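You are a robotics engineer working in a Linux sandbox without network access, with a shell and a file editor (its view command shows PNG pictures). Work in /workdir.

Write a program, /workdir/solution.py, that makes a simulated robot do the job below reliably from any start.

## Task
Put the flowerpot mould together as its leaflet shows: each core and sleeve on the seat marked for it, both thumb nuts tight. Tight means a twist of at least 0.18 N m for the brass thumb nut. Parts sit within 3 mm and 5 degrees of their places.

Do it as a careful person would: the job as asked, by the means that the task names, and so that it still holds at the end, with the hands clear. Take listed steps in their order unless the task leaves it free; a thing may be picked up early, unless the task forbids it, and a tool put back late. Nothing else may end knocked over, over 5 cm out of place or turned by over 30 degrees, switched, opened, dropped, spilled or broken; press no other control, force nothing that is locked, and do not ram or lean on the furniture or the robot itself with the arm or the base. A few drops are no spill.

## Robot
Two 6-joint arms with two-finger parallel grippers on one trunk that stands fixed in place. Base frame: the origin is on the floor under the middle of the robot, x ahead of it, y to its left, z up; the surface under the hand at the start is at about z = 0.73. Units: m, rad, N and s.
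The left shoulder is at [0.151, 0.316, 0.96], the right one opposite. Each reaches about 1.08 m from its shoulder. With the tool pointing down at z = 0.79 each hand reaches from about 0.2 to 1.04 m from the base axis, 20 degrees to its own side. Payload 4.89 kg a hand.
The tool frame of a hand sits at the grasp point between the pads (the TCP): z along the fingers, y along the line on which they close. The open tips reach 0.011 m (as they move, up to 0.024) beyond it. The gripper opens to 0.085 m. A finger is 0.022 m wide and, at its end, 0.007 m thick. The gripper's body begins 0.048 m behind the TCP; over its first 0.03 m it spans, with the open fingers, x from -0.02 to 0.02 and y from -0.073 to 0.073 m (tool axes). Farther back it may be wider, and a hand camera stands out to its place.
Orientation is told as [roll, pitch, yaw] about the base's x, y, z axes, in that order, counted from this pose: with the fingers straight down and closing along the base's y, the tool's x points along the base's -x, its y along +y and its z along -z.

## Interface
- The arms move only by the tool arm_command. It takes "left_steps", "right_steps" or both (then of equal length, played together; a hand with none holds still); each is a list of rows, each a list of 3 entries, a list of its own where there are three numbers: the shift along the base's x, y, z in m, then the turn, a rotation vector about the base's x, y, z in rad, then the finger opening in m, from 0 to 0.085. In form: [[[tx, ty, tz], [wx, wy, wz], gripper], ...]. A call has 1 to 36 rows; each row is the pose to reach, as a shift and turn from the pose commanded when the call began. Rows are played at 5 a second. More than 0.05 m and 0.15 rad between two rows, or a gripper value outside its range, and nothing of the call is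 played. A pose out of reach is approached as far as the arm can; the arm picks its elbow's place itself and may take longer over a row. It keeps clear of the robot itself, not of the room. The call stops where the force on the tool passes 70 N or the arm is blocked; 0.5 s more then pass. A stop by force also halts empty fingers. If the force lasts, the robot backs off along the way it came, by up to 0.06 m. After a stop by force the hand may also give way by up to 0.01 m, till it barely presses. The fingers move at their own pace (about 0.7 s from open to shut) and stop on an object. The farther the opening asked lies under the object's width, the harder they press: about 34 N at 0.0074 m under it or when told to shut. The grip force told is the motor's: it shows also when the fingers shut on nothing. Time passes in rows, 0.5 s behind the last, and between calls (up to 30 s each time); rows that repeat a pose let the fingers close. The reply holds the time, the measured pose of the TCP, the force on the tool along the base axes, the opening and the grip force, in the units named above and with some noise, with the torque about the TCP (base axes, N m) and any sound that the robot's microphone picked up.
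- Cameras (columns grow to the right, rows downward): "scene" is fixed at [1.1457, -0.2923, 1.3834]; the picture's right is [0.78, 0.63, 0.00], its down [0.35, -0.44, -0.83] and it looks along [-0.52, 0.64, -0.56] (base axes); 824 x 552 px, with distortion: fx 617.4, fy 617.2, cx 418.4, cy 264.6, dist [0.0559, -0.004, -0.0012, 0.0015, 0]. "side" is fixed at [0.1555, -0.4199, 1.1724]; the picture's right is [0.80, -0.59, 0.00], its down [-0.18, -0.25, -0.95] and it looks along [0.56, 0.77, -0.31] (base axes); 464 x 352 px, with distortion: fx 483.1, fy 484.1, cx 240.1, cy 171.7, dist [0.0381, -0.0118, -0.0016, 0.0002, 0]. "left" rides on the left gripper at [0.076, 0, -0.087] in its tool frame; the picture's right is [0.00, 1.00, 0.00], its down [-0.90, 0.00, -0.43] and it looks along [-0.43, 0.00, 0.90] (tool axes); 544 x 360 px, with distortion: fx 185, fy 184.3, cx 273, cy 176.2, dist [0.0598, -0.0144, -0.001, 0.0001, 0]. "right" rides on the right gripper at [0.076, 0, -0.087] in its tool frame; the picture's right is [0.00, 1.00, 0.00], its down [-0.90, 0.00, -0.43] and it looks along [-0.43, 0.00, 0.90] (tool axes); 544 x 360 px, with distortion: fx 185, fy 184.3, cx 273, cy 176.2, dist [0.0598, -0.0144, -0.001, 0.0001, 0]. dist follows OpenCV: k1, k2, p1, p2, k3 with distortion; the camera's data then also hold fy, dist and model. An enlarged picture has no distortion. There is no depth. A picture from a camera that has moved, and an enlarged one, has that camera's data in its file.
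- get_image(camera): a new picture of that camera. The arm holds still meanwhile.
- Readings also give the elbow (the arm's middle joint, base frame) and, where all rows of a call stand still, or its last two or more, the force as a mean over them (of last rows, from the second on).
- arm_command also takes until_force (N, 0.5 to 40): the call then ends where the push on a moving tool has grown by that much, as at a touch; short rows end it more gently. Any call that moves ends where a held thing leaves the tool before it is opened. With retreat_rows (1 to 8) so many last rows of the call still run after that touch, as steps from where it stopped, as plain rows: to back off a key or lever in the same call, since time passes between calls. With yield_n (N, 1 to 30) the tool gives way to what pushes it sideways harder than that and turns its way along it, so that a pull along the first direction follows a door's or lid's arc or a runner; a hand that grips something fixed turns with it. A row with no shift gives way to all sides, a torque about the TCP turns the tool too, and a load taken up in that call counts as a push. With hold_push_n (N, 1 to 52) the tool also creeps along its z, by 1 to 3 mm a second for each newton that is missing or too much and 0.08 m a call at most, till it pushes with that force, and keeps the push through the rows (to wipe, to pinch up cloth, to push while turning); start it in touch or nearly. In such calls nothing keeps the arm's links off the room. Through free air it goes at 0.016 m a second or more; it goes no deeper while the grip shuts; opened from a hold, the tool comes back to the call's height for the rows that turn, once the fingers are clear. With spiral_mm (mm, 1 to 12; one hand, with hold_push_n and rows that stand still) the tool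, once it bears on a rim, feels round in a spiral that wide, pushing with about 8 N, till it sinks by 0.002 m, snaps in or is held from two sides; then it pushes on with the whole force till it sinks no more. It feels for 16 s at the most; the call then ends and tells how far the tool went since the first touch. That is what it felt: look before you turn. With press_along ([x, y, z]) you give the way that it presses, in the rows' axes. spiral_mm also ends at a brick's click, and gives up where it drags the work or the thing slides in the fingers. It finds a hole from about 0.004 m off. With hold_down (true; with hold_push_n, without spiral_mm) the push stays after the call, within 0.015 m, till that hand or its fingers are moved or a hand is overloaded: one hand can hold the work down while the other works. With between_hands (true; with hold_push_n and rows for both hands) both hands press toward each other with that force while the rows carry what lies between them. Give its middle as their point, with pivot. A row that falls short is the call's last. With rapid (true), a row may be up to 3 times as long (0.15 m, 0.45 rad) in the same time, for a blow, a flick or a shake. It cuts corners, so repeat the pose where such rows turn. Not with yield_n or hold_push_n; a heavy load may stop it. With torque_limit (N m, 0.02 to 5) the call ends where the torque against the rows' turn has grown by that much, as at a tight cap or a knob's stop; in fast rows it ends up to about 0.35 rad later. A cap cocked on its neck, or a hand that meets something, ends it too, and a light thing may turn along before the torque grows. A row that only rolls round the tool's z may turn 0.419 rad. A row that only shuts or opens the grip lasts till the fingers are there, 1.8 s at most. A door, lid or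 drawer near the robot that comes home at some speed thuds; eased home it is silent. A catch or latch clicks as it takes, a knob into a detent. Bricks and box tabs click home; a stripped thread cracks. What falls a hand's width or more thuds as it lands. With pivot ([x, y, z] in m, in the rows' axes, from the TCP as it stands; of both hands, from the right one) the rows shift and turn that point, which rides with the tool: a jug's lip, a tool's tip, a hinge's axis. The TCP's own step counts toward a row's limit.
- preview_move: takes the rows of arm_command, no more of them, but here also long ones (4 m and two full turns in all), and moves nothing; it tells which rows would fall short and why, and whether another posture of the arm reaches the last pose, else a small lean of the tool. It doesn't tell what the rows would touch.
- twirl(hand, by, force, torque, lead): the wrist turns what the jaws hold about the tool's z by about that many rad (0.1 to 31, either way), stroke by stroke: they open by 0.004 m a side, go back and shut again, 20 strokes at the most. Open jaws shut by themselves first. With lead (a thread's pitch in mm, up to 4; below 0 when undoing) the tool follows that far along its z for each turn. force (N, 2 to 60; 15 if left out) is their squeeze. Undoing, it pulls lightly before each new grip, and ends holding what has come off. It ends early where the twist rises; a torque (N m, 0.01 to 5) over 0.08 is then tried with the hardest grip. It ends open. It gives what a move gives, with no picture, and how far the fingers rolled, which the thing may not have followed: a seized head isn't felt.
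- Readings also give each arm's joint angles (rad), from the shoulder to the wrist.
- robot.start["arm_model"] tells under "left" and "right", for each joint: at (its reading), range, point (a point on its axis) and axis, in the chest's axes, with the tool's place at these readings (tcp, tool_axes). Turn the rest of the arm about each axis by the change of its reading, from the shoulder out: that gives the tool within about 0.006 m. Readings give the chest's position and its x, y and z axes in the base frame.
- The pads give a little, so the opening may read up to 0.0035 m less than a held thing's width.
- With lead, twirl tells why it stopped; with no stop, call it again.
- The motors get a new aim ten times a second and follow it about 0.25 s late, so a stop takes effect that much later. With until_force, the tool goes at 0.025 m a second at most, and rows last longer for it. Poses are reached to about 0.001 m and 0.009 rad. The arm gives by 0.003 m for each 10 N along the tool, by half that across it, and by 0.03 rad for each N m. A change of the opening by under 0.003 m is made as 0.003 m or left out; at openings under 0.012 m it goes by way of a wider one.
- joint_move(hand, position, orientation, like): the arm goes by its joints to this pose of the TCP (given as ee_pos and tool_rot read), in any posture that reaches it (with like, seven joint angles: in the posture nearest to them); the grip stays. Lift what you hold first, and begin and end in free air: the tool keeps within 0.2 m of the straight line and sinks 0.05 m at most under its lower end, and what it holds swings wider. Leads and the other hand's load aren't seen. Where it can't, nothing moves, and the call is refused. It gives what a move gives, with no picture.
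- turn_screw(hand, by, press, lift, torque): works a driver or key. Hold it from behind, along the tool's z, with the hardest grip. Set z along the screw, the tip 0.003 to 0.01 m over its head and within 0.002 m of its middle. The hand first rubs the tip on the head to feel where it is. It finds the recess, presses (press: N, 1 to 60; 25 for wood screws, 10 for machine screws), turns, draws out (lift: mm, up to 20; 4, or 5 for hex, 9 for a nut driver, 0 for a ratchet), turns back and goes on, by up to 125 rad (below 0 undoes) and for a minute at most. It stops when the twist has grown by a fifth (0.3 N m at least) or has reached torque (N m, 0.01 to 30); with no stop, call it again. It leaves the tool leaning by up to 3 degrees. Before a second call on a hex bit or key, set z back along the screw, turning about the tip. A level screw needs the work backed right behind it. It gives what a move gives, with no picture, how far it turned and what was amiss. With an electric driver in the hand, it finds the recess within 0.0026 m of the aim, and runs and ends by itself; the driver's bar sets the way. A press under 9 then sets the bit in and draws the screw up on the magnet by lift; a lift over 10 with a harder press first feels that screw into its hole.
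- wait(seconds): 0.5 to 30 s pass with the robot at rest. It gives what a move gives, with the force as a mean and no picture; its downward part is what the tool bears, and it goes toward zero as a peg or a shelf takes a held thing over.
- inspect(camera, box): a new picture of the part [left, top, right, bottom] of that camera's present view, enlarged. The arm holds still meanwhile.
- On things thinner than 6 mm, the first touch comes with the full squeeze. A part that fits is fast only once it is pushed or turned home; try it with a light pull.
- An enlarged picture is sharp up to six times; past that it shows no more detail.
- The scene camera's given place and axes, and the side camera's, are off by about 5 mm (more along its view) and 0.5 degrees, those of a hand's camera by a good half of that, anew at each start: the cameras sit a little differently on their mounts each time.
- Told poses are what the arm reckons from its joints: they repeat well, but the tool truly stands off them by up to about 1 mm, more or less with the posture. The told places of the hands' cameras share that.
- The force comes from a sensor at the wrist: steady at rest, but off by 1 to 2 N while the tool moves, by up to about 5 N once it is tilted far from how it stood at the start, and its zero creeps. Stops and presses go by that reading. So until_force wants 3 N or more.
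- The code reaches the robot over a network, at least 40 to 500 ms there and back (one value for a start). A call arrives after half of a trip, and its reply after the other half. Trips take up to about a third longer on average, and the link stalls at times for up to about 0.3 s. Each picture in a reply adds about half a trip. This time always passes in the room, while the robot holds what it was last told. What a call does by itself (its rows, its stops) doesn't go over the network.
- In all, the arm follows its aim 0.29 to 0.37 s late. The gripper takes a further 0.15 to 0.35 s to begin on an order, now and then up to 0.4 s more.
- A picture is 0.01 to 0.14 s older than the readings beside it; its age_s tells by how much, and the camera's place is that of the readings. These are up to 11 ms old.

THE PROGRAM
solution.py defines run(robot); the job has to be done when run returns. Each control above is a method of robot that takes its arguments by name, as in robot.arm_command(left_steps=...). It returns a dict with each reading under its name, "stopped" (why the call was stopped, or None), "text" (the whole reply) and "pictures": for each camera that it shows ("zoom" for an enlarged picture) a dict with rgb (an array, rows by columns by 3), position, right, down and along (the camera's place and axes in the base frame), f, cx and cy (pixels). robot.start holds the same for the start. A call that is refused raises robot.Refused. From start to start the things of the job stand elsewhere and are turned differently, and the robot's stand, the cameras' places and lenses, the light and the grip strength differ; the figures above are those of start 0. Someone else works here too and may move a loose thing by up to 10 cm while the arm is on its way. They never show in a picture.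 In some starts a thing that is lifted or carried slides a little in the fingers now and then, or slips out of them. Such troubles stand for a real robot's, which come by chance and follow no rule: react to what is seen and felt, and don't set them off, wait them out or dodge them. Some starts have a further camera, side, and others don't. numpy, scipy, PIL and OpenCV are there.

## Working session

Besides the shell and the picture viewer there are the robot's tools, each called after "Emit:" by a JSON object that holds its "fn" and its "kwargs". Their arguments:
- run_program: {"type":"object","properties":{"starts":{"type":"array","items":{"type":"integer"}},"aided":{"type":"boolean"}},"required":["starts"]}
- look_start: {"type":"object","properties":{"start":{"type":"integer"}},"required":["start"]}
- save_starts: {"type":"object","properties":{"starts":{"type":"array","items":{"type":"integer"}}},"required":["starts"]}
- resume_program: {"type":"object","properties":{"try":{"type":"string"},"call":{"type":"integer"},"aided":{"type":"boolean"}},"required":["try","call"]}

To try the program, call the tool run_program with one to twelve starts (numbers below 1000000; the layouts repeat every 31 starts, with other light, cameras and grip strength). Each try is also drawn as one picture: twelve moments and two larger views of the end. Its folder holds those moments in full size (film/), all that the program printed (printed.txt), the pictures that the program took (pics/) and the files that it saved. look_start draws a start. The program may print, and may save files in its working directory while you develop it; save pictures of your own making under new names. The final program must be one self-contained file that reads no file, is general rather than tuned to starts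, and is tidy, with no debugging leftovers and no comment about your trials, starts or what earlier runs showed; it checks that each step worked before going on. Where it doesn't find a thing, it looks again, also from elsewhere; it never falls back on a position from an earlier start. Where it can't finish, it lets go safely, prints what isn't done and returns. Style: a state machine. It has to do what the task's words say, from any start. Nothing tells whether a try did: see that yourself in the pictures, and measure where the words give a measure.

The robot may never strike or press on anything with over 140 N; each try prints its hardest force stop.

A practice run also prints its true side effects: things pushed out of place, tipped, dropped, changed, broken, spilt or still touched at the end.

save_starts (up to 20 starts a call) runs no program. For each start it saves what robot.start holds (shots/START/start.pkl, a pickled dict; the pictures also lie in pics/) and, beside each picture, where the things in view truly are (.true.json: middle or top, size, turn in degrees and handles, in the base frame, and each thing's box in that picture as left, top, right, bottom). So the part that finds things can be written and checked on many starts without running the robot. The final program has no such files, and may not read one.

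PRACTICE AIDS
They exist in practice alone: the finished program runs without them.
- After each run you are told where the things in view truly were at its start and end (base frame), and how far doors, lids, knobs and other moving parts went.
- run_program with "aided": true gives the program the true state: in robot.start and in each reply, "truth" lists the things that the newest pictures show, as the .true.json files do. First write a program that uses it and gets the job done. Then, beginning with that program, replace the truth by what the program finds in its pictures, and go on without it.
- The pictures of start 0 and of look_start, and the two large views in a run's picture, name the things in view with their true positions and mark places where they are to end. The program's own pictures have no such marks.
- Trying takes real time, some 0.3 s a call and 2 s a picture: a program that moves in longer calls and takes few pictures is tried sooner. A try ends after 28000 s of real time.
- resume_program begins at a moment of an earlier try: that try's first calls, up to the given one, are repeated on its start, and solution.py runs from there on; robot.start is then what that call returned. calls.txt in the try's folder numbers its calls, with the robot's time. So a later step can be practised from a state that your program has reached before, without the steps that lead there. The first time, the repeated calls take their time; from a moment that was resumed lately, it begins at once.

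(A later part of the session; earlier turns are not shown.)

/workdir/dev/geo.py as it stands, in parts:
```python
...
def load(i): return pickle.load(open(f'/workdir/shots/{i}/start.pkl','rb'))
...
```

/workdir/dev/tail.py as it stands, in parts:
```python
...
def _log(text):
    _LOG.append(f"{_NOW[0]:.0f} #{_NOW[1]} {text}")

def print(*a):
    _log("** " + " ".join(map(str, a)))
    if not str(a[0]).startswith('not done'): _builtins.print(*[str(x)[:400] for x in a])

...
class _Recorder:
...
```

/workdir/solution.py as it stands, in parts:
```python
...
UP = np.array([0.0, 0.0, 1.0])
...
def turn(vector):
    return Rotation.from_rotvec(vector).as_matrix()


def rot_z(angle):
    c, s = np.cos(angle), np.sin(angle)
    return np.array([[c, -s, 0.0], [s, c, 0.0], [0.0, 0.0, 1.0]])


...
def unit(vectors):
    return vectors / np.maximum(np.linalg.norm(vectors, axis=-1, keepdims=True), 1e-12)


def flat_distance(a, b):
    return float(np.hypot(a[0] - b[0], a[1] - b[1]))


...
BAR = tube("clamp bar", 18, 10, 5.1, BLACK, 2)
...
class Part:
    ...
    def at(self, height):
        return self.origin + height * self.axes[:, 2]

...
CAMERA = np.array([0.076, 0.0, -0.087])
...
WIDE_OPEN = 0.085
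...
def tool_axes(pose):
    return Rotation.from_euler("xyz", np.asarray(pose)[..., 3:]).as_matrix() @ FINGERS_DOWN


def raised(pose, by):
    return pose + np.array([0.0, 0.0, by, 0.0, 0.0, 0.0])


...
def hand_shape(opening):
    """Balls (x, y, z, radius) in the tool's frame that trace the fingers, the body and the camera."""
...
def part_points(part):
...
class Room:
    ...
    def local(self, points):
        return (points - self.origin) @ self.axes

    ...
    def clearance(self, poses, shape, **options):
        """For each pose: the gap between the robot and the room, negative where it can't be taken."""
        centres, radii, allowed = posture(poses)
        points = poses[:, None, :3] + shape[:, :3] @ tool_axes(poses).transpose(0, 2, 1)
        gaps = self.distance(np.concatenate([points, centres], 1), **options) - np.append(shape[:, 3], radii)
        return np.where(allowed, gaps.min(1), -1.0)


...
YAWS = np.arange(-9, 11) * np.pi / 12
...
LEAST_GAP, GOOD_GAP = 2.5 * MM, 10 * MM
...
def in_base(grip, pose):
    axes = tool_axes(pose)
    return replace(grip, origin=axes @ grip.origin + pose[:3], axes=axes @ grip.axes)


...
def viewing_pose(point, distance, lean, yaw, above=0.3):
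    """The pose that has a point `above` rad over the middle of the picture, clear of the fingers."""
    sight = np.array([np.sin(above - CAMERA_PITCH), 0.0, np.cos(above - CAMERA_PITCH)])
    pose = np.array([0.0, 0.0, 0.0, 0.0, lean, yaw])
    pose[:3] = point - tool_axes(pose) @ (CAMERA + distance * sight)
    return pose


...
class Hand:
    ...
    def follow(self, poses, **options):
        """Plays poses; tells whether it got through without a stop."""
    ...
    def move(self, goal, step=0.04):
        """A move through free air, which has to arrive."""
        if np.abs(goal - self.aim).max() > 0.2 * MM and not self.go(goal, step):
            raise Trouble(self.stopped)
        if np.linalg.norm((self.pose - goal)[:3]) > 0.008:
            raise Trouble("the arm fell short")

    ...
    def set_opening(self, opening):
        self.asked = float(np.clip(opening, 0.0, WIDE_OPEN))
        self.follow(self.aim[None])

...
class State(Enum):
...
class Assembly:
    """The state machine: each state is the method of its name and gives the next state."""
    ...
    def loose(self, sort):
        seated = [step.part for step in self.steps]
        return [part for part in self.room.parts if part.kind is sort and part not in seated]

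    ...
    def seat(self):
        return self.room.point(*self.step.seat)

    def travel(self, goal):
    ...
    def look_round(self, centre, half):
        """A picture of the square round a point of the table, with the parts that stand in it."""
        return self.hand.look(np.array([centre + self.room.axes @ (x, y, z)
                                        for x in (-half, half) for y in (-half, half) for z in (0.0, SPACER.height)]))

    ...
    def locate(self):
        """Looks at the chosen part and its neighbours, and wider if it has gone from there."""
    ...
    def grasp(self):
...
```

```bash
cd /workdir && python3 - <<'E'
import json
d=json.load(open('shots/3/pics/000_scene.true.json'))
print(d.keys())
for t in d['things']: print(t['name'], end='; ')
print()
for t in d['things']:
    if t['name'] in('large brass core','red mould sleeve'): print(t)
E
grep -n "twist\|twirl" runs/011_start5/log.txt runs/011_start29/log.txt | cut -c1-330; ls runs/011_start25/pics | tail -5; ls runs/011_start25/pics | wc -l; du -sh runs; df -h /workdir | tail -1
```

```text
dict_keys(['time_s', 'things'])
small brass core; yellow mould sleeve; white pouring cup; medium brass core; red mould sleeve; white pouring cup; large brass core; blue mould sleeve; white pouring cup; black clamp bar; steel spacer; steel spacer; brass thumb nut; brass thumb nut; green door panel; glazed wall pane; 
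{'name': 'red mould sleeve', 'centre': [0.768, 0.494, 0.747], 'size': [0.034, 0.032, 0.034], 'yaw': -7.0, 'tilt': 0, 'foot_top_z': [0.73, 0.764], 'box': [501, 251, 527, 284]}
{'name': 'large brass core', 'centre': [0.578, 0.5, 0.751], 'size': [0.026, 0.026, 0.034], 'yaw': -90.0, 'tilt': 0, 'foot_top_z': [0.734, 0.768], 'box': [375, 244, 393, 265]}
runs/011_start5/log.txt:143:582 #338 twirl 2.413 19.72 7 [ 0.3 -1.1]
runs/011_start5/log.txt:144:644 #339 twirl 0.803 15.71 6 [ 0.3 -1.1]
runs/011_start5/log.txt:145:720 #340 twirl 0.8684 11.13 8 [ 0.3 -0.9]
runs/011_start5/log.txt:146:732 #341 stopped: the twist at the wrist rose to the torque asked for
runs/011_start5/log.txt:147:732 #341 twirl 0.9684 0 2 [ 0.3 -0.9]
runs/011_start5/log.txt:148:750 #356 twist [(0.004, 0.27), (0.02, 0.24), (0.03, 0.26), (0.041, 0.21), (0.051, 0.3), (0.064, 0.16), (0.076, 0.15), (0.088, 0.22), (0.1, 0.15), (0.112, 0.19), (0.124, 0.14), (0.137, 0.22), (0.149, 0.19), (0.163, 0.19)]
runs/011_start5/log.txt:178:899 #416 twirl 4.891 19.9 7 [ 0.1 -0.5]
runs/011_start5/log.txt:179:962 #417 twirl 2.904 15.71 6 [0.7 0. ]
runs/011_start5/log.txt:180:986 #418 stopped: the twist at the wrist rose to the torque asked for
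runs/011_start5/log.txt:181:986 #418 twirl 2.622 1.065 3 [-0.4 -0.6]
runs/011_start29/log.txt:141:575 #346 twirl 3.603 19.72 7 [0.7 0.8]
runs/011_start29/log.txt:142:640 #347 twirl 2.209 15.71 6 [0.2 0.6]
runs/011_start29/log.txt:143:664 #348 stopped: the twist at the wrist rose to the torque asked for
runs/011_start29/log.txt:144:664 #348 twirl 2.401 1.396 3 [0.2 1.4]
runs/011_start29/log.txt:145:673 #356 twist [(0.001, 0.17), (0.012, 0.26), (0.026, 0.34), (0.034, 0.31), (0.046, 0.36), (0.059, 0.34), (0.069, 0.37)]
runs/011_start29/log.txt:158:779 #384 twirl 4.493 20.07 7 [-0.2  1.1]
runs/011_start29/log.txt:159:843 #385 twirl 3.578 15.71 6 [1.1 1.3]
runs/011_start29/log.txt:160:866 #386 stopped: the twist at the wrist rose to the torque asked for
runs/011_start29/log.txt:161:866 #386 twirl 3.617 1.065 3 [0.4 1.3]
328_zoom.png
329_zoom.json
329_zoom.png
330_zoom.json
330_zoom.png
248
1.1G	runs
/dev/vda        252G  2.7G   79G   4% /
```

View /workdir/runs/011_start25/film/11_401s.png

```text
The path /workdir/runs/011_start25/film/11_401s.png does not exist. Please provide a valid path.
```

```bash
cd /workdir && ls runs/011_start25/film runs/011_start19/film runs/011_start22/film; python3 - <<'E'
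import pickle
for d,ids in (('011_start5',range(336,343)),('011_start3',range(323,326))):
    L=pickle.load(open(f'runs/{d}/rec.pkl','rb'))
    for i in ids:
        n,k,r=L[i]
        if n=='twirl':
            print(d,i,[l for l in r['text'].split('\n') if not l.startswith(('right','chest','left_joint','left_elbow'))])
E
```

```text
runs/011_start19/film:
00_0s.png
01_19s.png
02_39s.png
03_56s.png
04_78s.png
05_94s.png
06_107s.png
07_127s.png
08_153s.png
09_182s.png
10_216s.png
11_246s.png

runs/011_start22/film:
00_0s.png
01_17s.png
02_36s.png
03_47s.png
04_67s.png
05_86s.png
06_104s.png
07_122s.png
08_145s.png
09_161s.png
10_191s.png
11_217s.png

runs/011_start25/film:
00_0s.png
01_26s.png
02_42s.png
03_66s.png
04_92s.png
05_119s.png
06_144s.png
07_183s.png
08_230s.png
09_288s.png
10_336s.png
11_405s.png
011_start5 338 ['time_s: 582.1', 'left_ee_pos: [0.5978, 0.434, 0.8197]', 'left_tool_rot: [-0.014, -0.004, -2.44]', 'left_ft_force: [0.3, 0.7, -0.6]', 'left_mean force: [0.15, 0.62, -0.77]', 'left_ft_torque: [-0.11, 0.03, 0.0]', 'left_opening: 0.0388', 'left_gripper_force: 0.0', 'fingers rolled: 19.722', 'strokes: 7']
011_start5 339 ['time_s: 644.5', 'left_ee_pos: [0.5978, 0.434, 0.8181]', 'left_tool_rot: [-0.021, 0.0, -2.438]', 'left_ft_force: [0.5, 0.5, 0.0]', 'left_mean force: [0.45, 0.49, -0.25]', 'left_ft_torque: [-0.06, 0.05, 0.0]', 'left_opening: 0.0384', 'left_gripper_force: 0.1', 'fingers rolled: 15.708', 'strokes: 6']
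011_start5 340 ['time_s: 719.7', 'left_ee_pos: [0.5978, 0.4342, 0.8182]', 'left_tool_rot: [0.0, 0.021, -0.129]', 'left_ft_force: [0.6, 0.4, 0.0]', 'left_mean force: [0.39, 0.49, -0.11]', 'left_ft_torque: [-0.05, 0.07, 0.0]', 'left_opening: 0.0384', 'left_gripper_force: 0.0', 'fingers rolled: 11.135', 'strokes: 8']
011_start5 341 ['time_s: 732.3', 'left_ee_pos: [0.5978, 0.4342, 0.8183]', 'left_tool_rot: [0.0, 0.021, -0.176]', 'left_ft_force: [0.4, 0.2, -0.1]', 'left_mean force: [0.38, 0.21, -0.14]', 'left_ft_torque: [-0.04, 0.05, 0.01]', 'left_opening: 0.0384', 'left_gripper_force: 0.1', 'fingers rolled: 0.0', 'strokes: 2', 'stopped: the twist at the wrist rose to the torque asked for']
011_start3 323 ['time_s: 548.2', 'left_ee_pos: [0.5983, 0.4334, 0.8209]', 'left_tool_rot: [0.0, 0.011, -2.437]', 'left_ft_force: [-0.2, -0.3, -1.1]', 'left_mean force: [-0.13, -0.28, -1.0]', 'left_ft_torque: [0.03, -0.01, 0.03]', 'left_opening: 0.0384', 'left_gripper_force: 0.1', 'fingers rolled: 19.722', 'strokes: 7']
011_start3 324 ['time_s: 612.7', 'left_ee_pos: [0.598, 0.4336, 0.8199]', 'left_tool_rot: [0.016, 0.018, -2.435]', 'left_ft_force: [-1.2, 0.3, -0.2]', 'left_mean force: [-1.16, 0.26, -0.17]', 'left_ft_torque: [-0.04, -0.16, 0.02]', 'left_opening: 0.0384', 'left_gripper_force: 0.2', 'fingers rolled: 15.708', 'strokes: 6']
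011_start3 325 ['time_s: 637.2', 'left_ee_pos: [0.5978, 0.4333, 0.8196]', 'left_tool_rot: [0.016, -0.009, -0.995]', 'left_ft_force: [-0.1, -0.4, 0.0]', 'left_mean force: [-0.31, -0.12, -0.16]', 'left_ft_torque: [0.03, -0.01, 0.02]', 'left_opening: 0.0384', 'left_gripper_force: 0.0', 'fingers rolled: 1.379', 'strokes: 3', 'stopped: the twist at the wrist rose to the torque asked for']
```

```bash
cd /workdir && python3 - <<'E'
import cv2,glob,numpy as np
ims=[]
for d,ids in (('011_start19',(71,73,75)),('011_start22',(70,73,79)),('011_start25',(198,200,202)),('011_start0',(270,272,274))):
    fs=sorted(glob.glob(f'runs/{d}/pics/*_zoom.png'))
    import pickle
    L=pickle.load(open(f'runs/{d}/rec.pkl','rb'))
    k=next(i for i,(n,a,r) in enumerate(L) if r.get('stopped') and 'left the tool' in r['stopped'])
    z=[r['pictures']['zoom']['rgb'][:,:,::-1] for n,a,r in L[k:] if n=='inspect'][:3]
    ims+=z
print(ims[0].shape)
ims=[cv2.resize(i,(544,360)) for i in ims]
cv2.imwrite('dev/m.png',np.vstack([np.hstack(ims[j:j+3]) for j in range(0,12,3)]))
E
```

```text
(358, 544, 3)
```

View /workdir/dev/m.png

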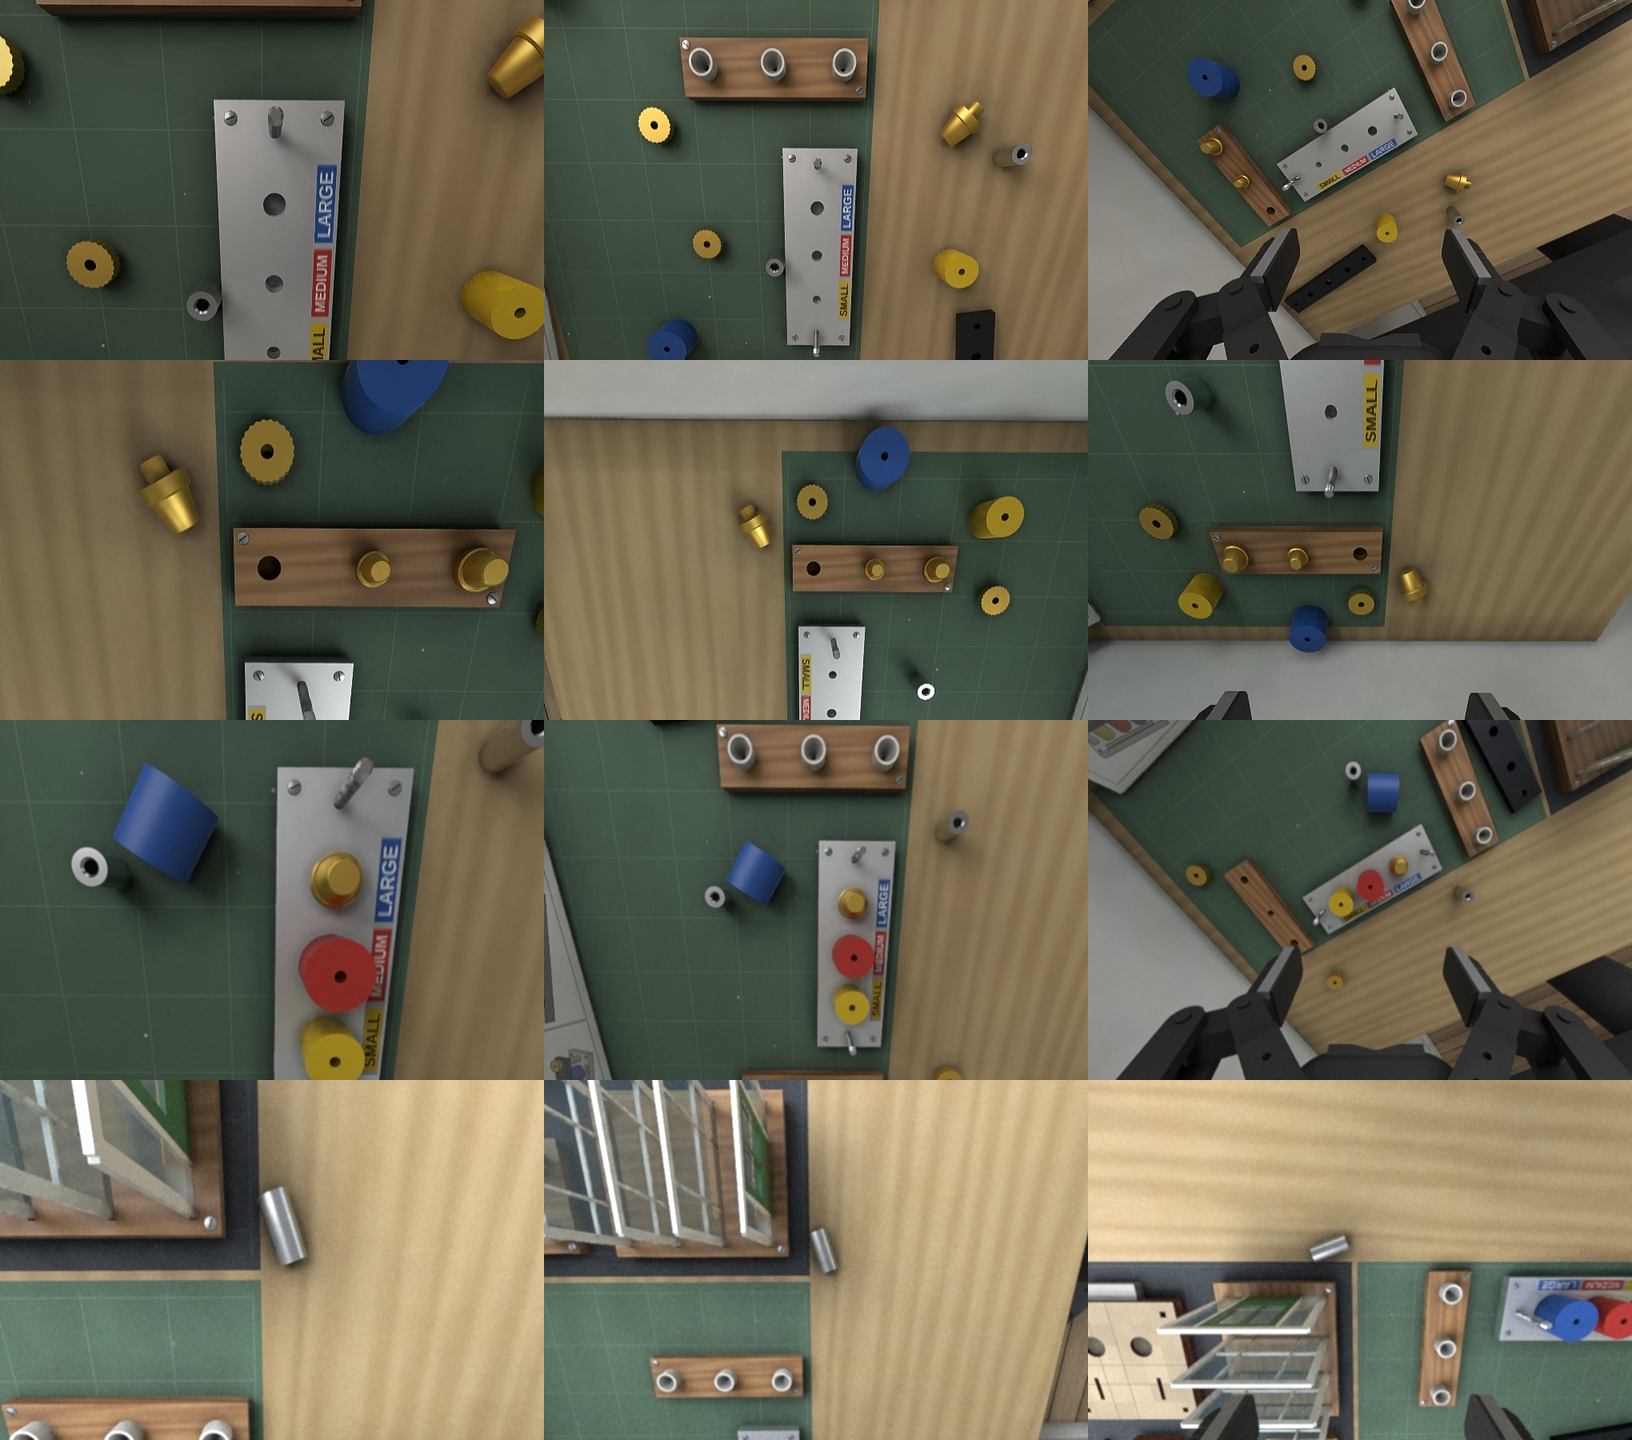

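```bash
cd /workdir && cp -r src dev/src_v1 && cat > dev/exp_drop.py <<'E'


def look2(room, point, distance, now, slant=0.0, side=0.0):
    wanted = turn(slant * np.array([-np.sin(side), np.cos(side), 0.0])) @ UP
    poses = np.array([viewing_pose(point, distance * more, lean, room.yaw + yaw)
                      for more in (1.0, 1.3) for lean in np.arange(-0.45, 0.8, 0.15) for yaw in YAWS[::3]])
    eyes = poses[:, :3] + tool_axes(poses) @ CAMERA - point
    costs = (np.linalg.norm(unit(eyes) - wanted, axis=1) + 0.5 * np.linalg.norm(eyes, axis=1) / distance
             + 0.08 * np.abs(poses[:, 5] - now[5]))
    costs[room.clearance(poses, hand_shape(WIDE_OPEN)) < GOOD_GAP] = np.inf
    return poses[np.argmin(costs)] if np.isfinite(costs.min()) else None

_TN = {'small core': 'small brass core', 'medium core': 'medium brass core', 'large core': 'large brass core', 'yellow sleeve': 'yellow mould sleeve', 'red sleeve': 'red mould sleeve', 'blue sleeve': 'blue mould sleeve', 'pouring cup': 'white pouring cup', 'clamp bar': 'black clamp bar', 'spacer': 'steel spacer', 'thumb nut': 'brass thumb nut'}

def run(robot):
    rec = _Recorder(robot); job = Assembly(rec); hand = job.hand
    for f in (job.park, job.find_plate, job.calibrate, job.survey): f()
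    room = job.room
    rng = np.random.default_rng(int(robot.start['pictures']['left']['rgb'].sum()))
    data, dropped = [], []
    for k in (0, 1, 2, 11, 12, 6, 7, 9, 10, 3, 4, 5, 8):
        step = job.step = job.steps[k]; sort = step.kind
        try:
            cands = [p for p in job.loose(sort) if all(flat_distance(p.origin, q) > 0.015 for q in dropped)]
            if not cands: continue
            job.part = cands[0]; job.grip = None
            if job.locate() is not State.GRASP: continue
            pick = job.part.origin.copy(); info = {}
            try:
                job.grasp()
                target = pick + rng.uniform(0.15, 1.0) * (job.seat() - pick) + np.append(rng.normal(0, 0.008, 2), 0)
                way = unit(np.append((job.seat() - pick)[:2], 0))
                pose = hand.aim.copy(); pose[:2] += (target - pick)[:2] - 0.03 * way[:2]
                if sort is not BAR and rng.random() < 0.35: pose[4] = rng.uniform(0.5, 1.0)
                shape = np.vstack([hand_shape(2 * sort.radius + 0.02), np.pad(part_points(job.grip), ((0, 0), (0, 1)))])
                pose[2] = room.table + 0.02
                head = rng.choice([0.012, 0.012, 0.012, 0.03, 0.06])
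                line = lambda p: np.array([p + np.r_[way * 0.02 * j, 0, 0, 0] for j in range(4)])
                while room.clearance(line(pose), shape).min() < head and pose[2] < 1.0: pose[2] += 0.003
                if pose[2] >= 1.0: pose = raised(hand.aim, 0.02); way = 0 * way
                job.travel(pose)
                info = dict(h=part_points(in_base(job.grip, pose))[:, 2].min() - room.table, lean=pose[4], tilt=in_base(job.grip, pose).tilt)
                hand.asked = 2 * sort.radius + 0.02
                hand.follow(line(pose)[1:])
            except Trouble as t:
                _log(f'trouble {t}'); info = dict(trouble=str(t))
            job.grip = None; at = hand.pose[:3].copy(); at[2] = room.table
            hand.set_opening(2 * sort.radius + 0.02)
            hand.move(raised(hand.aim, 0.05)); hand.set_opening(WIDE_OPEN)
            job.travel(look2(room, at, 0.36, hand.aim))
            rec.wait(seconds=2)
            r = rec.get_image(camera='left')
            things = r['truth']['things'] if isinstance(r['truth'], dict) else r['truth']
            others = [p for p in room.parts if p.kind is sort]
            mine = [t for t in things if t['name'] == _TN[sort.name] and all(flat_distance(t['centre'], p.origin) > 0.012 for p in others)]
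            if not mine:
                _log(f'{sort.name} not seen {info}'); continue
            t = min(mine, key=lambda t: flat_distance(t['centre'], at)); c = np.array(t['centre'])
            _log(f"DROP {sort.name} {info} at {room.local(at)[:2]*1000} -> {room.local(c)*1000} tilt {t['tilt']} yaw {t['yaw']}")
            room.parts.append(Part(sort, np.append(c[:2], t['foot_top_z'][1] - sort.height), rot_z(np.radians(t['yaw'])))); dropped.append(c)
            item = dict(kind=sort.name, truth=t, things=things, mount=hand.mount, plate=job.plate, info=info, at=at, views=[])
            tile = np.append(c[:2] + rng.uniform(-0.05, 0.05, 2), room.table)
            job.look_round(tile, 0.14 if sort is BAR else 0.08); item['views'].append((len(rec.log) - 1, tile))
            side = rng.uniform(0, 7)
            for slant, turn_by in ((0, 0), (0.55, 0), (0.55, np.pi), (0.55, np.pi / 2)):
                aim = c + rng.normal(0, 0.003, 3)
                job.travel(look2(room, aim, 0.28 if sort is BAR else 0.2, hand.aim, slant, side + turn_by))
                job.look_round(aim - 0.017 * UP, 0.11 if sort is BAR else 0.04); item['views'].append((len(rec.log) - 1, aim))
            r = rec.log[-1][2]['truth']; item['things2'] = r['things'] if isinstance(r, dict) else r
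            data.append(item)
        except Exception:
            _log(_traceback.format_exc()[-600:])
            job.grip = None
            try: hand.set_opening(2 * sort.radius + 0.02); hand.move(raised(hand.aim, 0.06))
            except Exception: pass
    for item in data: item['views'] = [(rec.log[i][2]['pictures']['zoom'], p) for i, p in item['views']]
    _pickle.dump(data, open('drops.pkl', 'wb'))
    open('log.txt', 'w').write('\n'.join(_LOG) + '\n')
    _builtins.print(len(data))
E
cat src/*.py dev/tail.py dev/exp_drop.py > solution.py && python3 -c "import solution" && grep -l truth runs/*/solution.py | head -3; grep -n "truth" runs/00[2-9]*/solution.py | head -5
```

```text
runs/007_start0/solution.py
runs/007_start10/solution.py
runs/007_start2/solution.py
runs/007_start0/solution.py:51:    k=[t['centre'] for t in robot.start['truth'] if t['name']=='large brass core'] if isinstance(robot.start['truth'],list) else [t['centre'] for t in robot.start['truth']['things'] if t['name']=='large brass core']
runs/007_start10/solution.py:51:    k=[t['centre'] for t in robot.start['truth'] if t['name']=='large brass core'] if isinstance(robot.start['truth'],list) else [t['centre'] for t in robot.start['truth']['things'] if t['name']=='large brass core']
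runs/007_start2/solution.py:51:    k=[t['centre'] for t in robot.start['truth'] if t['name']=='large brass core'] if isinstance(robot.start['truth'],list) else [t['centre'] for t in robot.start['truth']['things'] if t['name']=='large brass core']
runs/007_start3/solution.py:51:    k=[t['centre'] for t in robot.start['truth'] if t['name']=='large brass core'] if isinstance(robot.start['truth'],list) else [t['centre'] for t in robot.start['truth']['things'] if t['name']=='large brass core']
runs/007_start5/solution.py:51:    k=[t['centre'] for t in robot.start['truth'] if t['name']=='large brass core'] if isinstance(robot.start['truth'],list) else [t['centre'] for t in robot.start['truth']['things'] if t['name']=='large brass core']
```

Emit:
{"fn": "run_program", "kwargs": {"starts": [2,4,7,11,13,17,20,27], "aided": true}}

```text
start 2: the program ran to its end; ended at 612 s after 436 calls; force stops 0; side effects: none; picture: runs/012_start2/film.png
truly, at the start (base frame, m): small brass core middle [0.533, 0.6, 0.748], turned -90.0 degrees; yellow mould sleeve middle [0.714, 0.499, 0.747], turned 139.0 degrees; white pouring cup middle [0.478, 0.305, 0.745], turned -90.0 degrees; medium brass core middle [0.588, 0.6, 0.749], turned -90.0 degrees; red mould sleeve middle [0.566, 0.425, 0.747], turned 173.0 degrees; white pouring cup middle [0.533, 0.305, 0.745], turned -90.0 degrees; large brass core middle [0.478, 0.6, 0.751], turned -90.0 degrees; blue mould sleeve middle [0.71, 0.352, 0.747], turned 88.0 degrees; white pouring cup middle [0.588, 0.305, 0.745], turned -90.0 degrees; black clamp bar middle [0.643, 0.454, 0.735], turned -98.0 degrees; steel spacer middle [0.737, 0.577, 0.747], turned 112.0 degrees; steel spacer middle [0.652,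 0.304, 0.747], turned 92.0 degrees; brass thumb nut middle [0.394, 0.45, 0.737], turned -14.0 degrees; brass thumb nut middle [0.632, 0.632, 0.737], turned -18.0 degrees; glazed wall pane middle [0.561, 0.135, 0.789], turned -90.0 degrees; glazed wall pane middle [0.525, 0.135, 0.789], turned -90.0 degrees
truly, at the end (base frame, m): small brass core middle [0.443, 0.479, 0.739], turned -52.0 degrees; yellow mould sleeve middle [0.58, 0.5, 0.747], turned 154.0 degrees; white pouring cup middle [0.497, 0.243, 0.739], turned -59.0 degrees; medium brass core middle [0.606, 0.465, 0.741], turned -45.0 degrees; red mould sleeve middle [0.596, 0.411, 0.746], turned 54.0 degrees; white pouring cup middle [0.533, 0.305, 0.745], turned -90.0 degrees; large brass core middle [0.477, 0.422, 0.756], turned -133.0 degrees; blue mould sleeve middle [0.631, 0.372, 0.748], turned 138.0 degrees; white pouring cup middle [0.552, 0.334, 0.741], turned -102.0 degrees; black clamp bar middle [0.642, 0.51, 0.735], turned -98.0 degrees; steel spacer middle [0.574, 0.532, 0.737], turned -177.0 degrees; steel spacer middle [0.566, 0.346, 0.737], turned -152.0 degrees; brass thumb nut middle [0.417, 0.468, 0.737], turned -19.0 degrees; brass thumb nut middle [0.59, 0.546, 0.739], turned -23.0 degrees; mould leaflet middle [0.884, 0.445, 0.863], turned -90.0 degrees; grooved white post middle [0.719, 0.174, 0.801], turned -90.0 degrees
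12

start 4: the program ran to its end; ended at 739 s after 427 calls; force stops 0; side effects: none; picture: runs/012_start4/film.png
truly, at the start (base frame, m): small brass core middle [0.683, 0.5, 0.748], turned -90.0 degrees; yellow mould sleeve middle [0.873, 0.264, 0.747], turned -65.0 degrees; white pouring cup middle [0.628, 0.205, 0.745], turned -90.0 degrees; medium brass core middle [0.738, 0.5, 0.749], turned -90.0 degrees; red mould sleeve middle [0.758, 0.139, 0.747], turned -77.0 degrees; white pouring cup middle [0.683, 0.205, 0.745], turned -90.0 degrees; large brass core middle [0.628, 0.5, 0.751], turned -90.0 degrees; blue mould sleeve middle [0.521, 0.362, 0.747], turned -10.0 degrees; white pouring cup middle [0.738, 0.205, 0.745], turned -90.0 degrees; black clamp bar middle [0.798, 0.329, 0.735], turned -84.0 degrees; steel spacer middle [0.603, 0.442, 0.747], turned 45.0 degrees; steel spacer middle [0.883, 0.325, 0.747], turned -15.0 degrees; brass thumb nut middle [0.741, 0.381, 0.737], turned -86.0 degrees; brass thumb nut middle [0.734, 0.44, 0.737], turned -83.0 degrees; green door panel middle [0.635, 0.035, 0.789], turned -90.0 degrees; glazed wall pane middle [0.675, 0.035, 0.789], turned -90.0 degrees
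truly, at the end (base frame, m): small brass core middle [0.683, 0.5, 0.748], turned -88.0 degrees; yellow mould sleeve middle [0.765, 0.32, 0.744], turned 6.0 degrees; white pouring cup middle [0.614, 0.197, 0.751], turned -68.0 degrees; medium brass core middle [0.733, 0.405, 0.741], turned 133.0 degrees; red mould sleeve middle [0.772, 0.14, 0.747], turned -80.0 degrees; white pouring cup middle [0.683, 0.205, 0.745], turned -90.0 degrees; large brass core middle [0.628, 0.5, 0.751], turned -78.0 degrees; blue mould sleeve middle [0.492, 0.309, 0.747], turned -10.0 degrees; white pouring cup middle [0.783, 0.282, 0.738], turned -83.0 degrees; black clamp bar middle [0.714, 0.319, 0.744], turned -81.0 degrees; steel spacer middle [0.619, 0.324, 0.751], turned -155.0 degrees; steel spacer middle [0.761, 0.41, 0.737], turned 0.0 degrees; brass thumb nut middle [0.741, 0.38, 0.737], turned -86.0 degrees; brass thumb nut middle [0.707, 0.375, 0.738], turned -43.0 degrees; glazed wall pane middle [0.675, 0.035, 0.789], turned -90.0 degrees; green door panel middle [0.635, 0.035, 0.789], turned -90.0 degrees
12

start 7: the program ran to its end; ended at 679 s after 407 calls; force stops 0; side effects: none; picture: runs/012_start7/film.png
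truly, at the start (base frame, m): small brass core middle [0.733, 0.45, 0.748], turned -90.0 degrees; yellow mould sleeve middle [0.644, 0.513, 0.747], turned -172.0 degrees; white pouring cup middle [0.678, 0.155, 0.745], turned -90.0 degrees; medium brass core middle [0.788, 0.45, 0.749], turned -90.0 degrees; red mould sleeve middle [0.542, 0.196, 0.747], turned 30.0 degrees; white pouring cup middle [0.733, 0.155, 0.745], turned -90.0 degrees; large brass core middle [0.678, 0.45, 0.751], turned -90.0 degrees; blue mould sleeve middle [0.506, 0.353, 0.747], turned -115.0 degrees; white pouring cup middle [0.788, 0.155, 0.745], turned -90.0 degrees; black clamp bar middle [0.858, 0.282, 0.735], turned -90.0 degrees; steel spacer middle [0.799, 0.283, 0.747], turned -18.0 degrees; steel spacer middle [0.907, 0.264, 0.747], turned -145.0 degrees; brass thumb nut middle [0.547, 0.497, 0.737], turned -134.0 degrees; brass thumb nut middle [0.569, 0.271, 0.737], turned 130.0 degrees
truly, at the end (base frame, m): small brass core middle [0.764, 0.452, 0.752], turned -90.0 degrees; yellow mould sleeve middle [0.604, 0.42, 0.747], turned -51.0 degrees; white pouring cup middle [0.596, 0.285, 0.738], turned 31.0 degrees; medium brass core middle [0.788, 0.45, 0.749], turned -90.0 degrees; red mould sleeve middle [0.567, 0.23, 0.746], turned -37.0 degrees; white pouring cup middle [0.733, 0.155, 0.745], turned -90.0 degrees; large brass core middle [0.695, 0.323, 0.761], turned -87.0 degrees; blue mould sleeve middle [0.595, 0.385, 0.749], turned 53.0 degrees; white pouring cup middle [0.789, 0.168, 0.751], turned 161.0 degrees; black clamp bar middle [0.814, 0.28, 0.735], turned -91.0 degrees; steel spacer middle [0.784, 0.302, 0.747], turned -13.0 degrees; steel spacer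 middle [0.907, 0.264, 0.747], turned -137.0 degrees; brass thumb nut middle [0.515, 0.487, 0.737], turned -5.0 degrees; brass thumb nut middle [0.55, 0.297, 0.737], turned -51.0 degrees; mould leaflet middle [1.056, 0.32, 0.863], turned -94.0 degrees; grooved white post middle [0.867, 0.024, 0.801], turned -90.0 degrees
8

start 11: the program ran to its end; ended at 833 s after 473 calls; force stops 0; side effects: none; picture: runs/012_start11/film.png
truly, at the start (base frame, m): small brass core middle [0.583, 0.45, 0.748], turned -90.0 degrees; yellow mould sleeve middle [0.454, 0.21, 0.747], turned -19.0 degrees; white pouring cup middle [0.528, 0.155, 0.745], turned -90.0 degrees; medium brass core middle [0.638, 0.45, 0.749], turned -90.0 degrees; red mould sleeve middle [0.465, 0.075, 0.747], turned -128.0 degrees; white pouring cup middle [0.583, 0.155, 0.745], turned -90.0 degrees; large brass core middle [0.528, 0.45, 0.751], turned -90.0 degrees; blue mould sleeve middle [0.763, 0.206, 0.747], turned 35.0 degrees; white pouring cup middle [0.638, 0.155, 0.745], turned -90.0 degrees; black clamp bar middle [0.703, 0.305, 0.735], turned -90.0 degrees; steel spacer middle [0.634, 0.252, 0.747], turned -140.0 degrees; steel spacer middle [0.684, 0.145, 0.747], turned 21.0 degrees; brass thumb nut middle [0.608, 0.326, 0.737], turned 166.0 degrees; brass thumb nut middle [0.76, 0.416, 0.737], turned -146.0 degrees; glazed wall pane middle [0.575, -0.015, 0.789], turned -90.0 degrees; green door panel middle [0.535, -0.015, 0.789], turned -90.0 degrees
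truly, at the end (base frame, m): small brass core middle [0.549, 0.306, 0.752], turned 124.0 degrees; yellow mould sleeve middle [0.458, 0.204, 0.747], turned -14.0 degrees; white pouring cup middle [0.532, 0.244, 0.752], turned 69.0 degrees; medium brass core middle [0.642, 0.386, 0.741], turned 108.0 degrees; red mould sleeve middle [0.519, 0.279, 0.76], turned -173.0 degrees; white pouring cup middle [0.583, 0.155, 0.745], turned -90.0 degrees; large brass core middle [0.522, 0.531, 0.742], turned 112.0 degrees; blue mould sleeve middle [0.663, 0.294, 0.748], turned 105.0 degrees; white pouring cup middle [0.676, 0.262, 0.738], turned -25.0 degrees; black clamp bar middle [0.582, 0.313, 0.749], turned -87.0 degrees; steel spacer middle [0.634, 0.252, 0.747], turned -152.0 degrees; steel spacer middle [0.635, 0.222, 0.737], turned 121.0 degrees; brass thumb nut middle [0.608, 0.327, 0.737], turned 163.0 degrees; brass thumb nut middle [0.553, 0.264, 0.751], turned -73.0 degrees; grooved white post middle [0.717, 0.024, 0.801], turned -90.0 degrees; glazed wall pane middle [0.575, -0.015, 0.789], turned -90.0 degrees
13

start 13: the program ran to its end; ended at 800 s after 490 calls; force stops 0; side effects: none; picture: runs/012_start13/film.png
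truly, at the start (base frame, m): small brass core middle [0.533, 0.45, 0.748], turned -90.0 degrees; yellow mould sleeve middle [0.539, 0.513, 0.747], turned -121.0 degrees; white pouring cup middle [0.478, 0.155, 0.745], turned -90.0 degrees; medium brass core middle [0.588, 0.45, 0.749], turned -90.0 degrees; red mould sleeve middle [0.676, 0.492, 0.747], turned 144.0 degrees; white pouring cup middle [0.533, 0.155, 0.745], turned -90.0 degrees; large brass core middle [0.478, 0.45, 0.751], turned -90.0 degrees; blue mould sleeve middle [0.377, 0.293, 0.747], turned -105.0 degrees; white pouring cup middle [0.588, 0.155, 0.745], turned -90.0 degrees; black clamp bar middle [0.654, 0.314, 0.735], turned -152.0 degrees; steel spacer middle [0.591, 0.213, 0.747], turned 62.0 degrees; steel spacer middle [0.705, 0.167, 0.747], turned -23.0 degrees; brass thumb nut middle [0.398, 0.193, 0.737], turned 122.0 degrees; brass thumb nut middle [0.341, 0.423, 0.737], turned 66.0 degrees; glazed wall pane middle [0.561, -0.015, 0.789], turned -90.0 degrees; glazed wall pane middle [0.525, -0.015, 0.789], turned -90.0 degrees
truly, at the end (base frame, m): small brass core middle [0.533, 0.45, 0.748], turned -100.0 degrees; yellow mould sleeve middle [0.367, 0.454, 0.744], turned -37.0 degrees; white pouring cup middle [0.715, 0.297, 0.738], turned -102.0 degrees; medium brass core middle [0.666, 0.374, 0.741], turned -131.0 degrees; red mould sleeve middle [0.677, 0.493, 0.747], turned 144.0 degrees; white pouring cup middle [0.533, 0.155, 0.745], turned -90.0 degrees; large brass core middle [0.456, 0.408, 0.745], turned -127.0 degrees; blue mould sleeve middle [0.376, 0.22, 0.748], turned -54.0 degrees; white pouring cup middle [0.493, 0.325, 0.755], turned -90.0 degrees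; black clamp bar middle [0.626, 0.298, 0.735], turned -151.0 degrees; steel spacer middle [0.612, 0.259, 0.737], turned -58.0 degrees; steel spacer middle [0.552, 0.31, 0.737], turned 30.0 degrees; brass thumb nut middle [0.398, 0.193, 0.737], turned 124.0 degrees; brass thumb nut middle [0.413, 0.339, 0.737], turned 48.0 degrees; mould leaflet middle [0.879, 0.298, 0.863], turned -91.0 degrees; grooved white post middle [0.719, 0.024, 0.801], turned -90.0 degrees
13

start 17: the program ran to its end; ended at 651 s after 445 calls; force stops 0; side effects: none; picture: runs/012_start17/film.png
truly, at the start (base frame, m): small brass core middle [0.533, 0.5, 0.748], turned -90.0 degrees; yellow mould sleeve middle [0.372, 0.286, 0.747], turned -91.0 degrees; white pouring cup middle [0.478, 0.205, 0.745], turned -90.0 degrees; medium brass core middle [0.588, 0.5, 0.749], turned -90.0 degrees; red mould sleeve middle [0.417, 0.455, 0.747], turned 20.0 degrees; white pouring cup middle [0.533, 0.205, 0.745], turned -90.0 degrees; large brass core middle [0.478, 0.5, 0.751], turned -90.0 degrees; blue mould sleeve middle [0.414, 0.555, 0.747], turned -128.0 degrees; white pouring cup middle [0.588, 0.205, 0.745], turned -90.0 degrees; black clamp bar middle [0.681, 0.392, 0.735], turned 92.0 degrees; steel spacer middle [0.626, 0.393, 0.747], turned -62.0 degrees; steel spacer middle [0.644, 0.199, 0.747], turned -98.0 degrees; brass thumb nut middle [0.609, 0.555, 0.737], turned -154.0 degrees; brass thumb nut middle [0.534, 0.574, 0.737], turned 48.0 degrees; glazed wall pane middle [0.561, 0.035, 0.789], turned -90.0 degrees; glazed wall pane middle [0.525, 0.035, 0.789], turned -90.0 degrees
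truly, at the end (base frame, m): small brass core middle [0.493, 0.418, 0.753], turned 144.0 degrees; yellow mould sleeve middle [0.419, 0.324, 0.756], turned -136.0 degrees; white pouring cup middle [0.482, 0.289, 0.755], turned -90.0 degrees; medium brass core middle [0.588, 0.5, 0.749], turned -88.0 degrees; red mould sleeve middle [0.385, 0.475, 0.747], turned 79.0 degrees; white pouring cup middle [0.533, 0.205, 0.745], turned -90.0 degrees; large brass core middle [0.478, 0.461, 0.747], turned 72.0 degrees; blue mould sleeve middle [0.421, 0.368, 0.748], turned -24.0 degrees; white pouring cup middle [0.584, 0.325, 0.738], turned 120.0 degrees; black clamp bar middle [0.645, 0.381, 0.735], turned 82.0 degrees; steel spacer middle [0.595, 0.396, 0.737], turned -95.0 degrees; steel spacer middle [0.563, 0.257, 0.737], turned 61.0 degrees; brass thumb nut middle [0.417, 0.323, 0.737], turned -43.0 degrees; brass thumb nut middle [0.529, 0.562, 0.737], turned 41.0 degrees; mould leaflet middle [0.841, 0.365, 0.863], turned -92.0 degrees; grooved white post middle [0.667, 0.074, 0.801], turned -90.0 degrees
12

start 20: the program ran to its end; ended at 767 s after 449 calls; force stops 0; side effects: none; picture: runs/012_start20/film.png
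truly, at the start (base frame, m): small brass core middle [0.583, 0.45, 0.748], turned -90.0 degrees; yellow mould sleeve middle [0.675, 0.086, 0.747], turned 68.0 degrees; white pouring cup middle [0.528, 0.155, 0.745], turned -90.0 degrees; medium brass core middle [0.638, 0.45, 0.749], turned -90.0 degrees; red mould sleeve middle [0.325, 0.333, 0.747], turned 125.0 degrees; white pouring cup middle [0.583, 0.155, 0.745], turned -90.0 degrees; large brass core middle [0.528, 0.45, 0.751], turned -90.0 degrees; blue mould sleeve middle [0.455, 0.533, 0.747], turned -122.0 degrees; white pouring cup middle [0.638, 0.155, 0.745], turned -90.0 degrees; black clamp bar middle [0.699, 0.282, 0.735], turned -152.0 degrees; steel spacer middle [0.707, 0.154, 0.747], turned 128.0 degrees; steel spacer middle [0.495, 0.139, 0.747], turned 61.0 degrees; brass thumb nut middle [0.671, 0.395, 0.737], turned -166.0 degrees; brass thumb nut middle [0.45, 0.339, 0.737], turned 156.0 degrees; glazed wall pane middle [0.575, -0.015, 0.789], turned -90.0 degrees; green door panel middle [0.535, -0.015, 0.789], turned -90.0 degrees
truly, at the end (base frame, m): 
9

start 27: the program ran to its end; ended at 637 s after 450 calls; force stops 0; side effects: none; picture: runs/012_start27/film.png
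truly, at the start (base frame, m): small brass core middle [0.633, 0.45, 0.748], turned -90.0 degrees; yellow mould sleeve middle [0.533, 0.379, 0.747], turned -170.0 degrees; white pouring cup middle [0.578, 0.155, 0.745], turned -90.0 degrees; medium brass core middle [0.688, 0.45, 0.749], turned -90.0 degrees; red mould sleeve middle [0.465, 0.337, 0.747], turned 155.0 degrees; white pouring cup middle [0.633, 0.155, 0.745], turned -90.0 degrees; large brass core middle [0.578, 0.45, 0.751], turned -90.0 degrees; blue mould sleeve middle [0.414, 0.164, 0.747], turned 87.0 degrees; white pouring cup middle [0.688, 0.155, 0.745], turned -90.0 degrees; black clamp bar middle [0.751, 0.299, 0.735], turned -92.0 degrees; steel spacer middle [0.677, 0.388, 0.747], turned 86.0 degrees; steel spacer middle [0.59, 0.413, 0.747], turned -24.0 degrees; brass thumb nut middle [0.449, 0.414, 0.737], turned -50.0 degrees; brass thumb nut middle [0.686, 0.523, 0.737], turned 170.0 degrees; green door panel middle [0.585, -0.015, 0.789], turned -90.0 degrees; glazed wall pane middle [0.625, -0.015, 0.789], turned -90.0 degrees
truly, at the end (base frame, m): small brass core middle [0.633, 0.45, 0.748], turned -80.0 degrees; yellow mould sleeve middle [0.512, 0.382, 0.747], turned -32.0 degrees; white pouring cup middle [0.502, 0.282, 0.739], turned 94.0 degrees; medium brass core middle [0.651, 0.238, 0.741], turned -154.0 degrees; red mould sleeve middle [0.485, 0.306, 0.747], turned 83.0 degrees; white pouring cup middle [0.633, 0.155, 0.745], turned -90.0 degrees; large brass core middle [0.702, 0.251, 0.742], turned 141.0 degrees; blue mould sleeve middle [0.453, 0.217, 0.748], turned 166.0 degrees; white pouring cup middle [0.714, 0.291, 0.738], turned -48.0 degrees; black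 clamp bar middle [0.751, 0.299, 0.735], turned -92.0 degrees; steel spacer middle [0.676, 0.4, 0.737], turned 146.0 degrees; steel spacer middle [0.599, 0.354, 0.751], turned 36.0 degrees; brass thumb nut middle [0.674, 0.282, 0.737], turned -11.0 degrees; brass thumb nut middle [0.65, 0.421, 0.744], turned -81.0 degrees; mould leaflet middle [0.904, 0.264, 0.863], turned -94.0 degrees; grooved white post middle [0.767, 0.024, 0.801], turned -90.0 degrees
11
```

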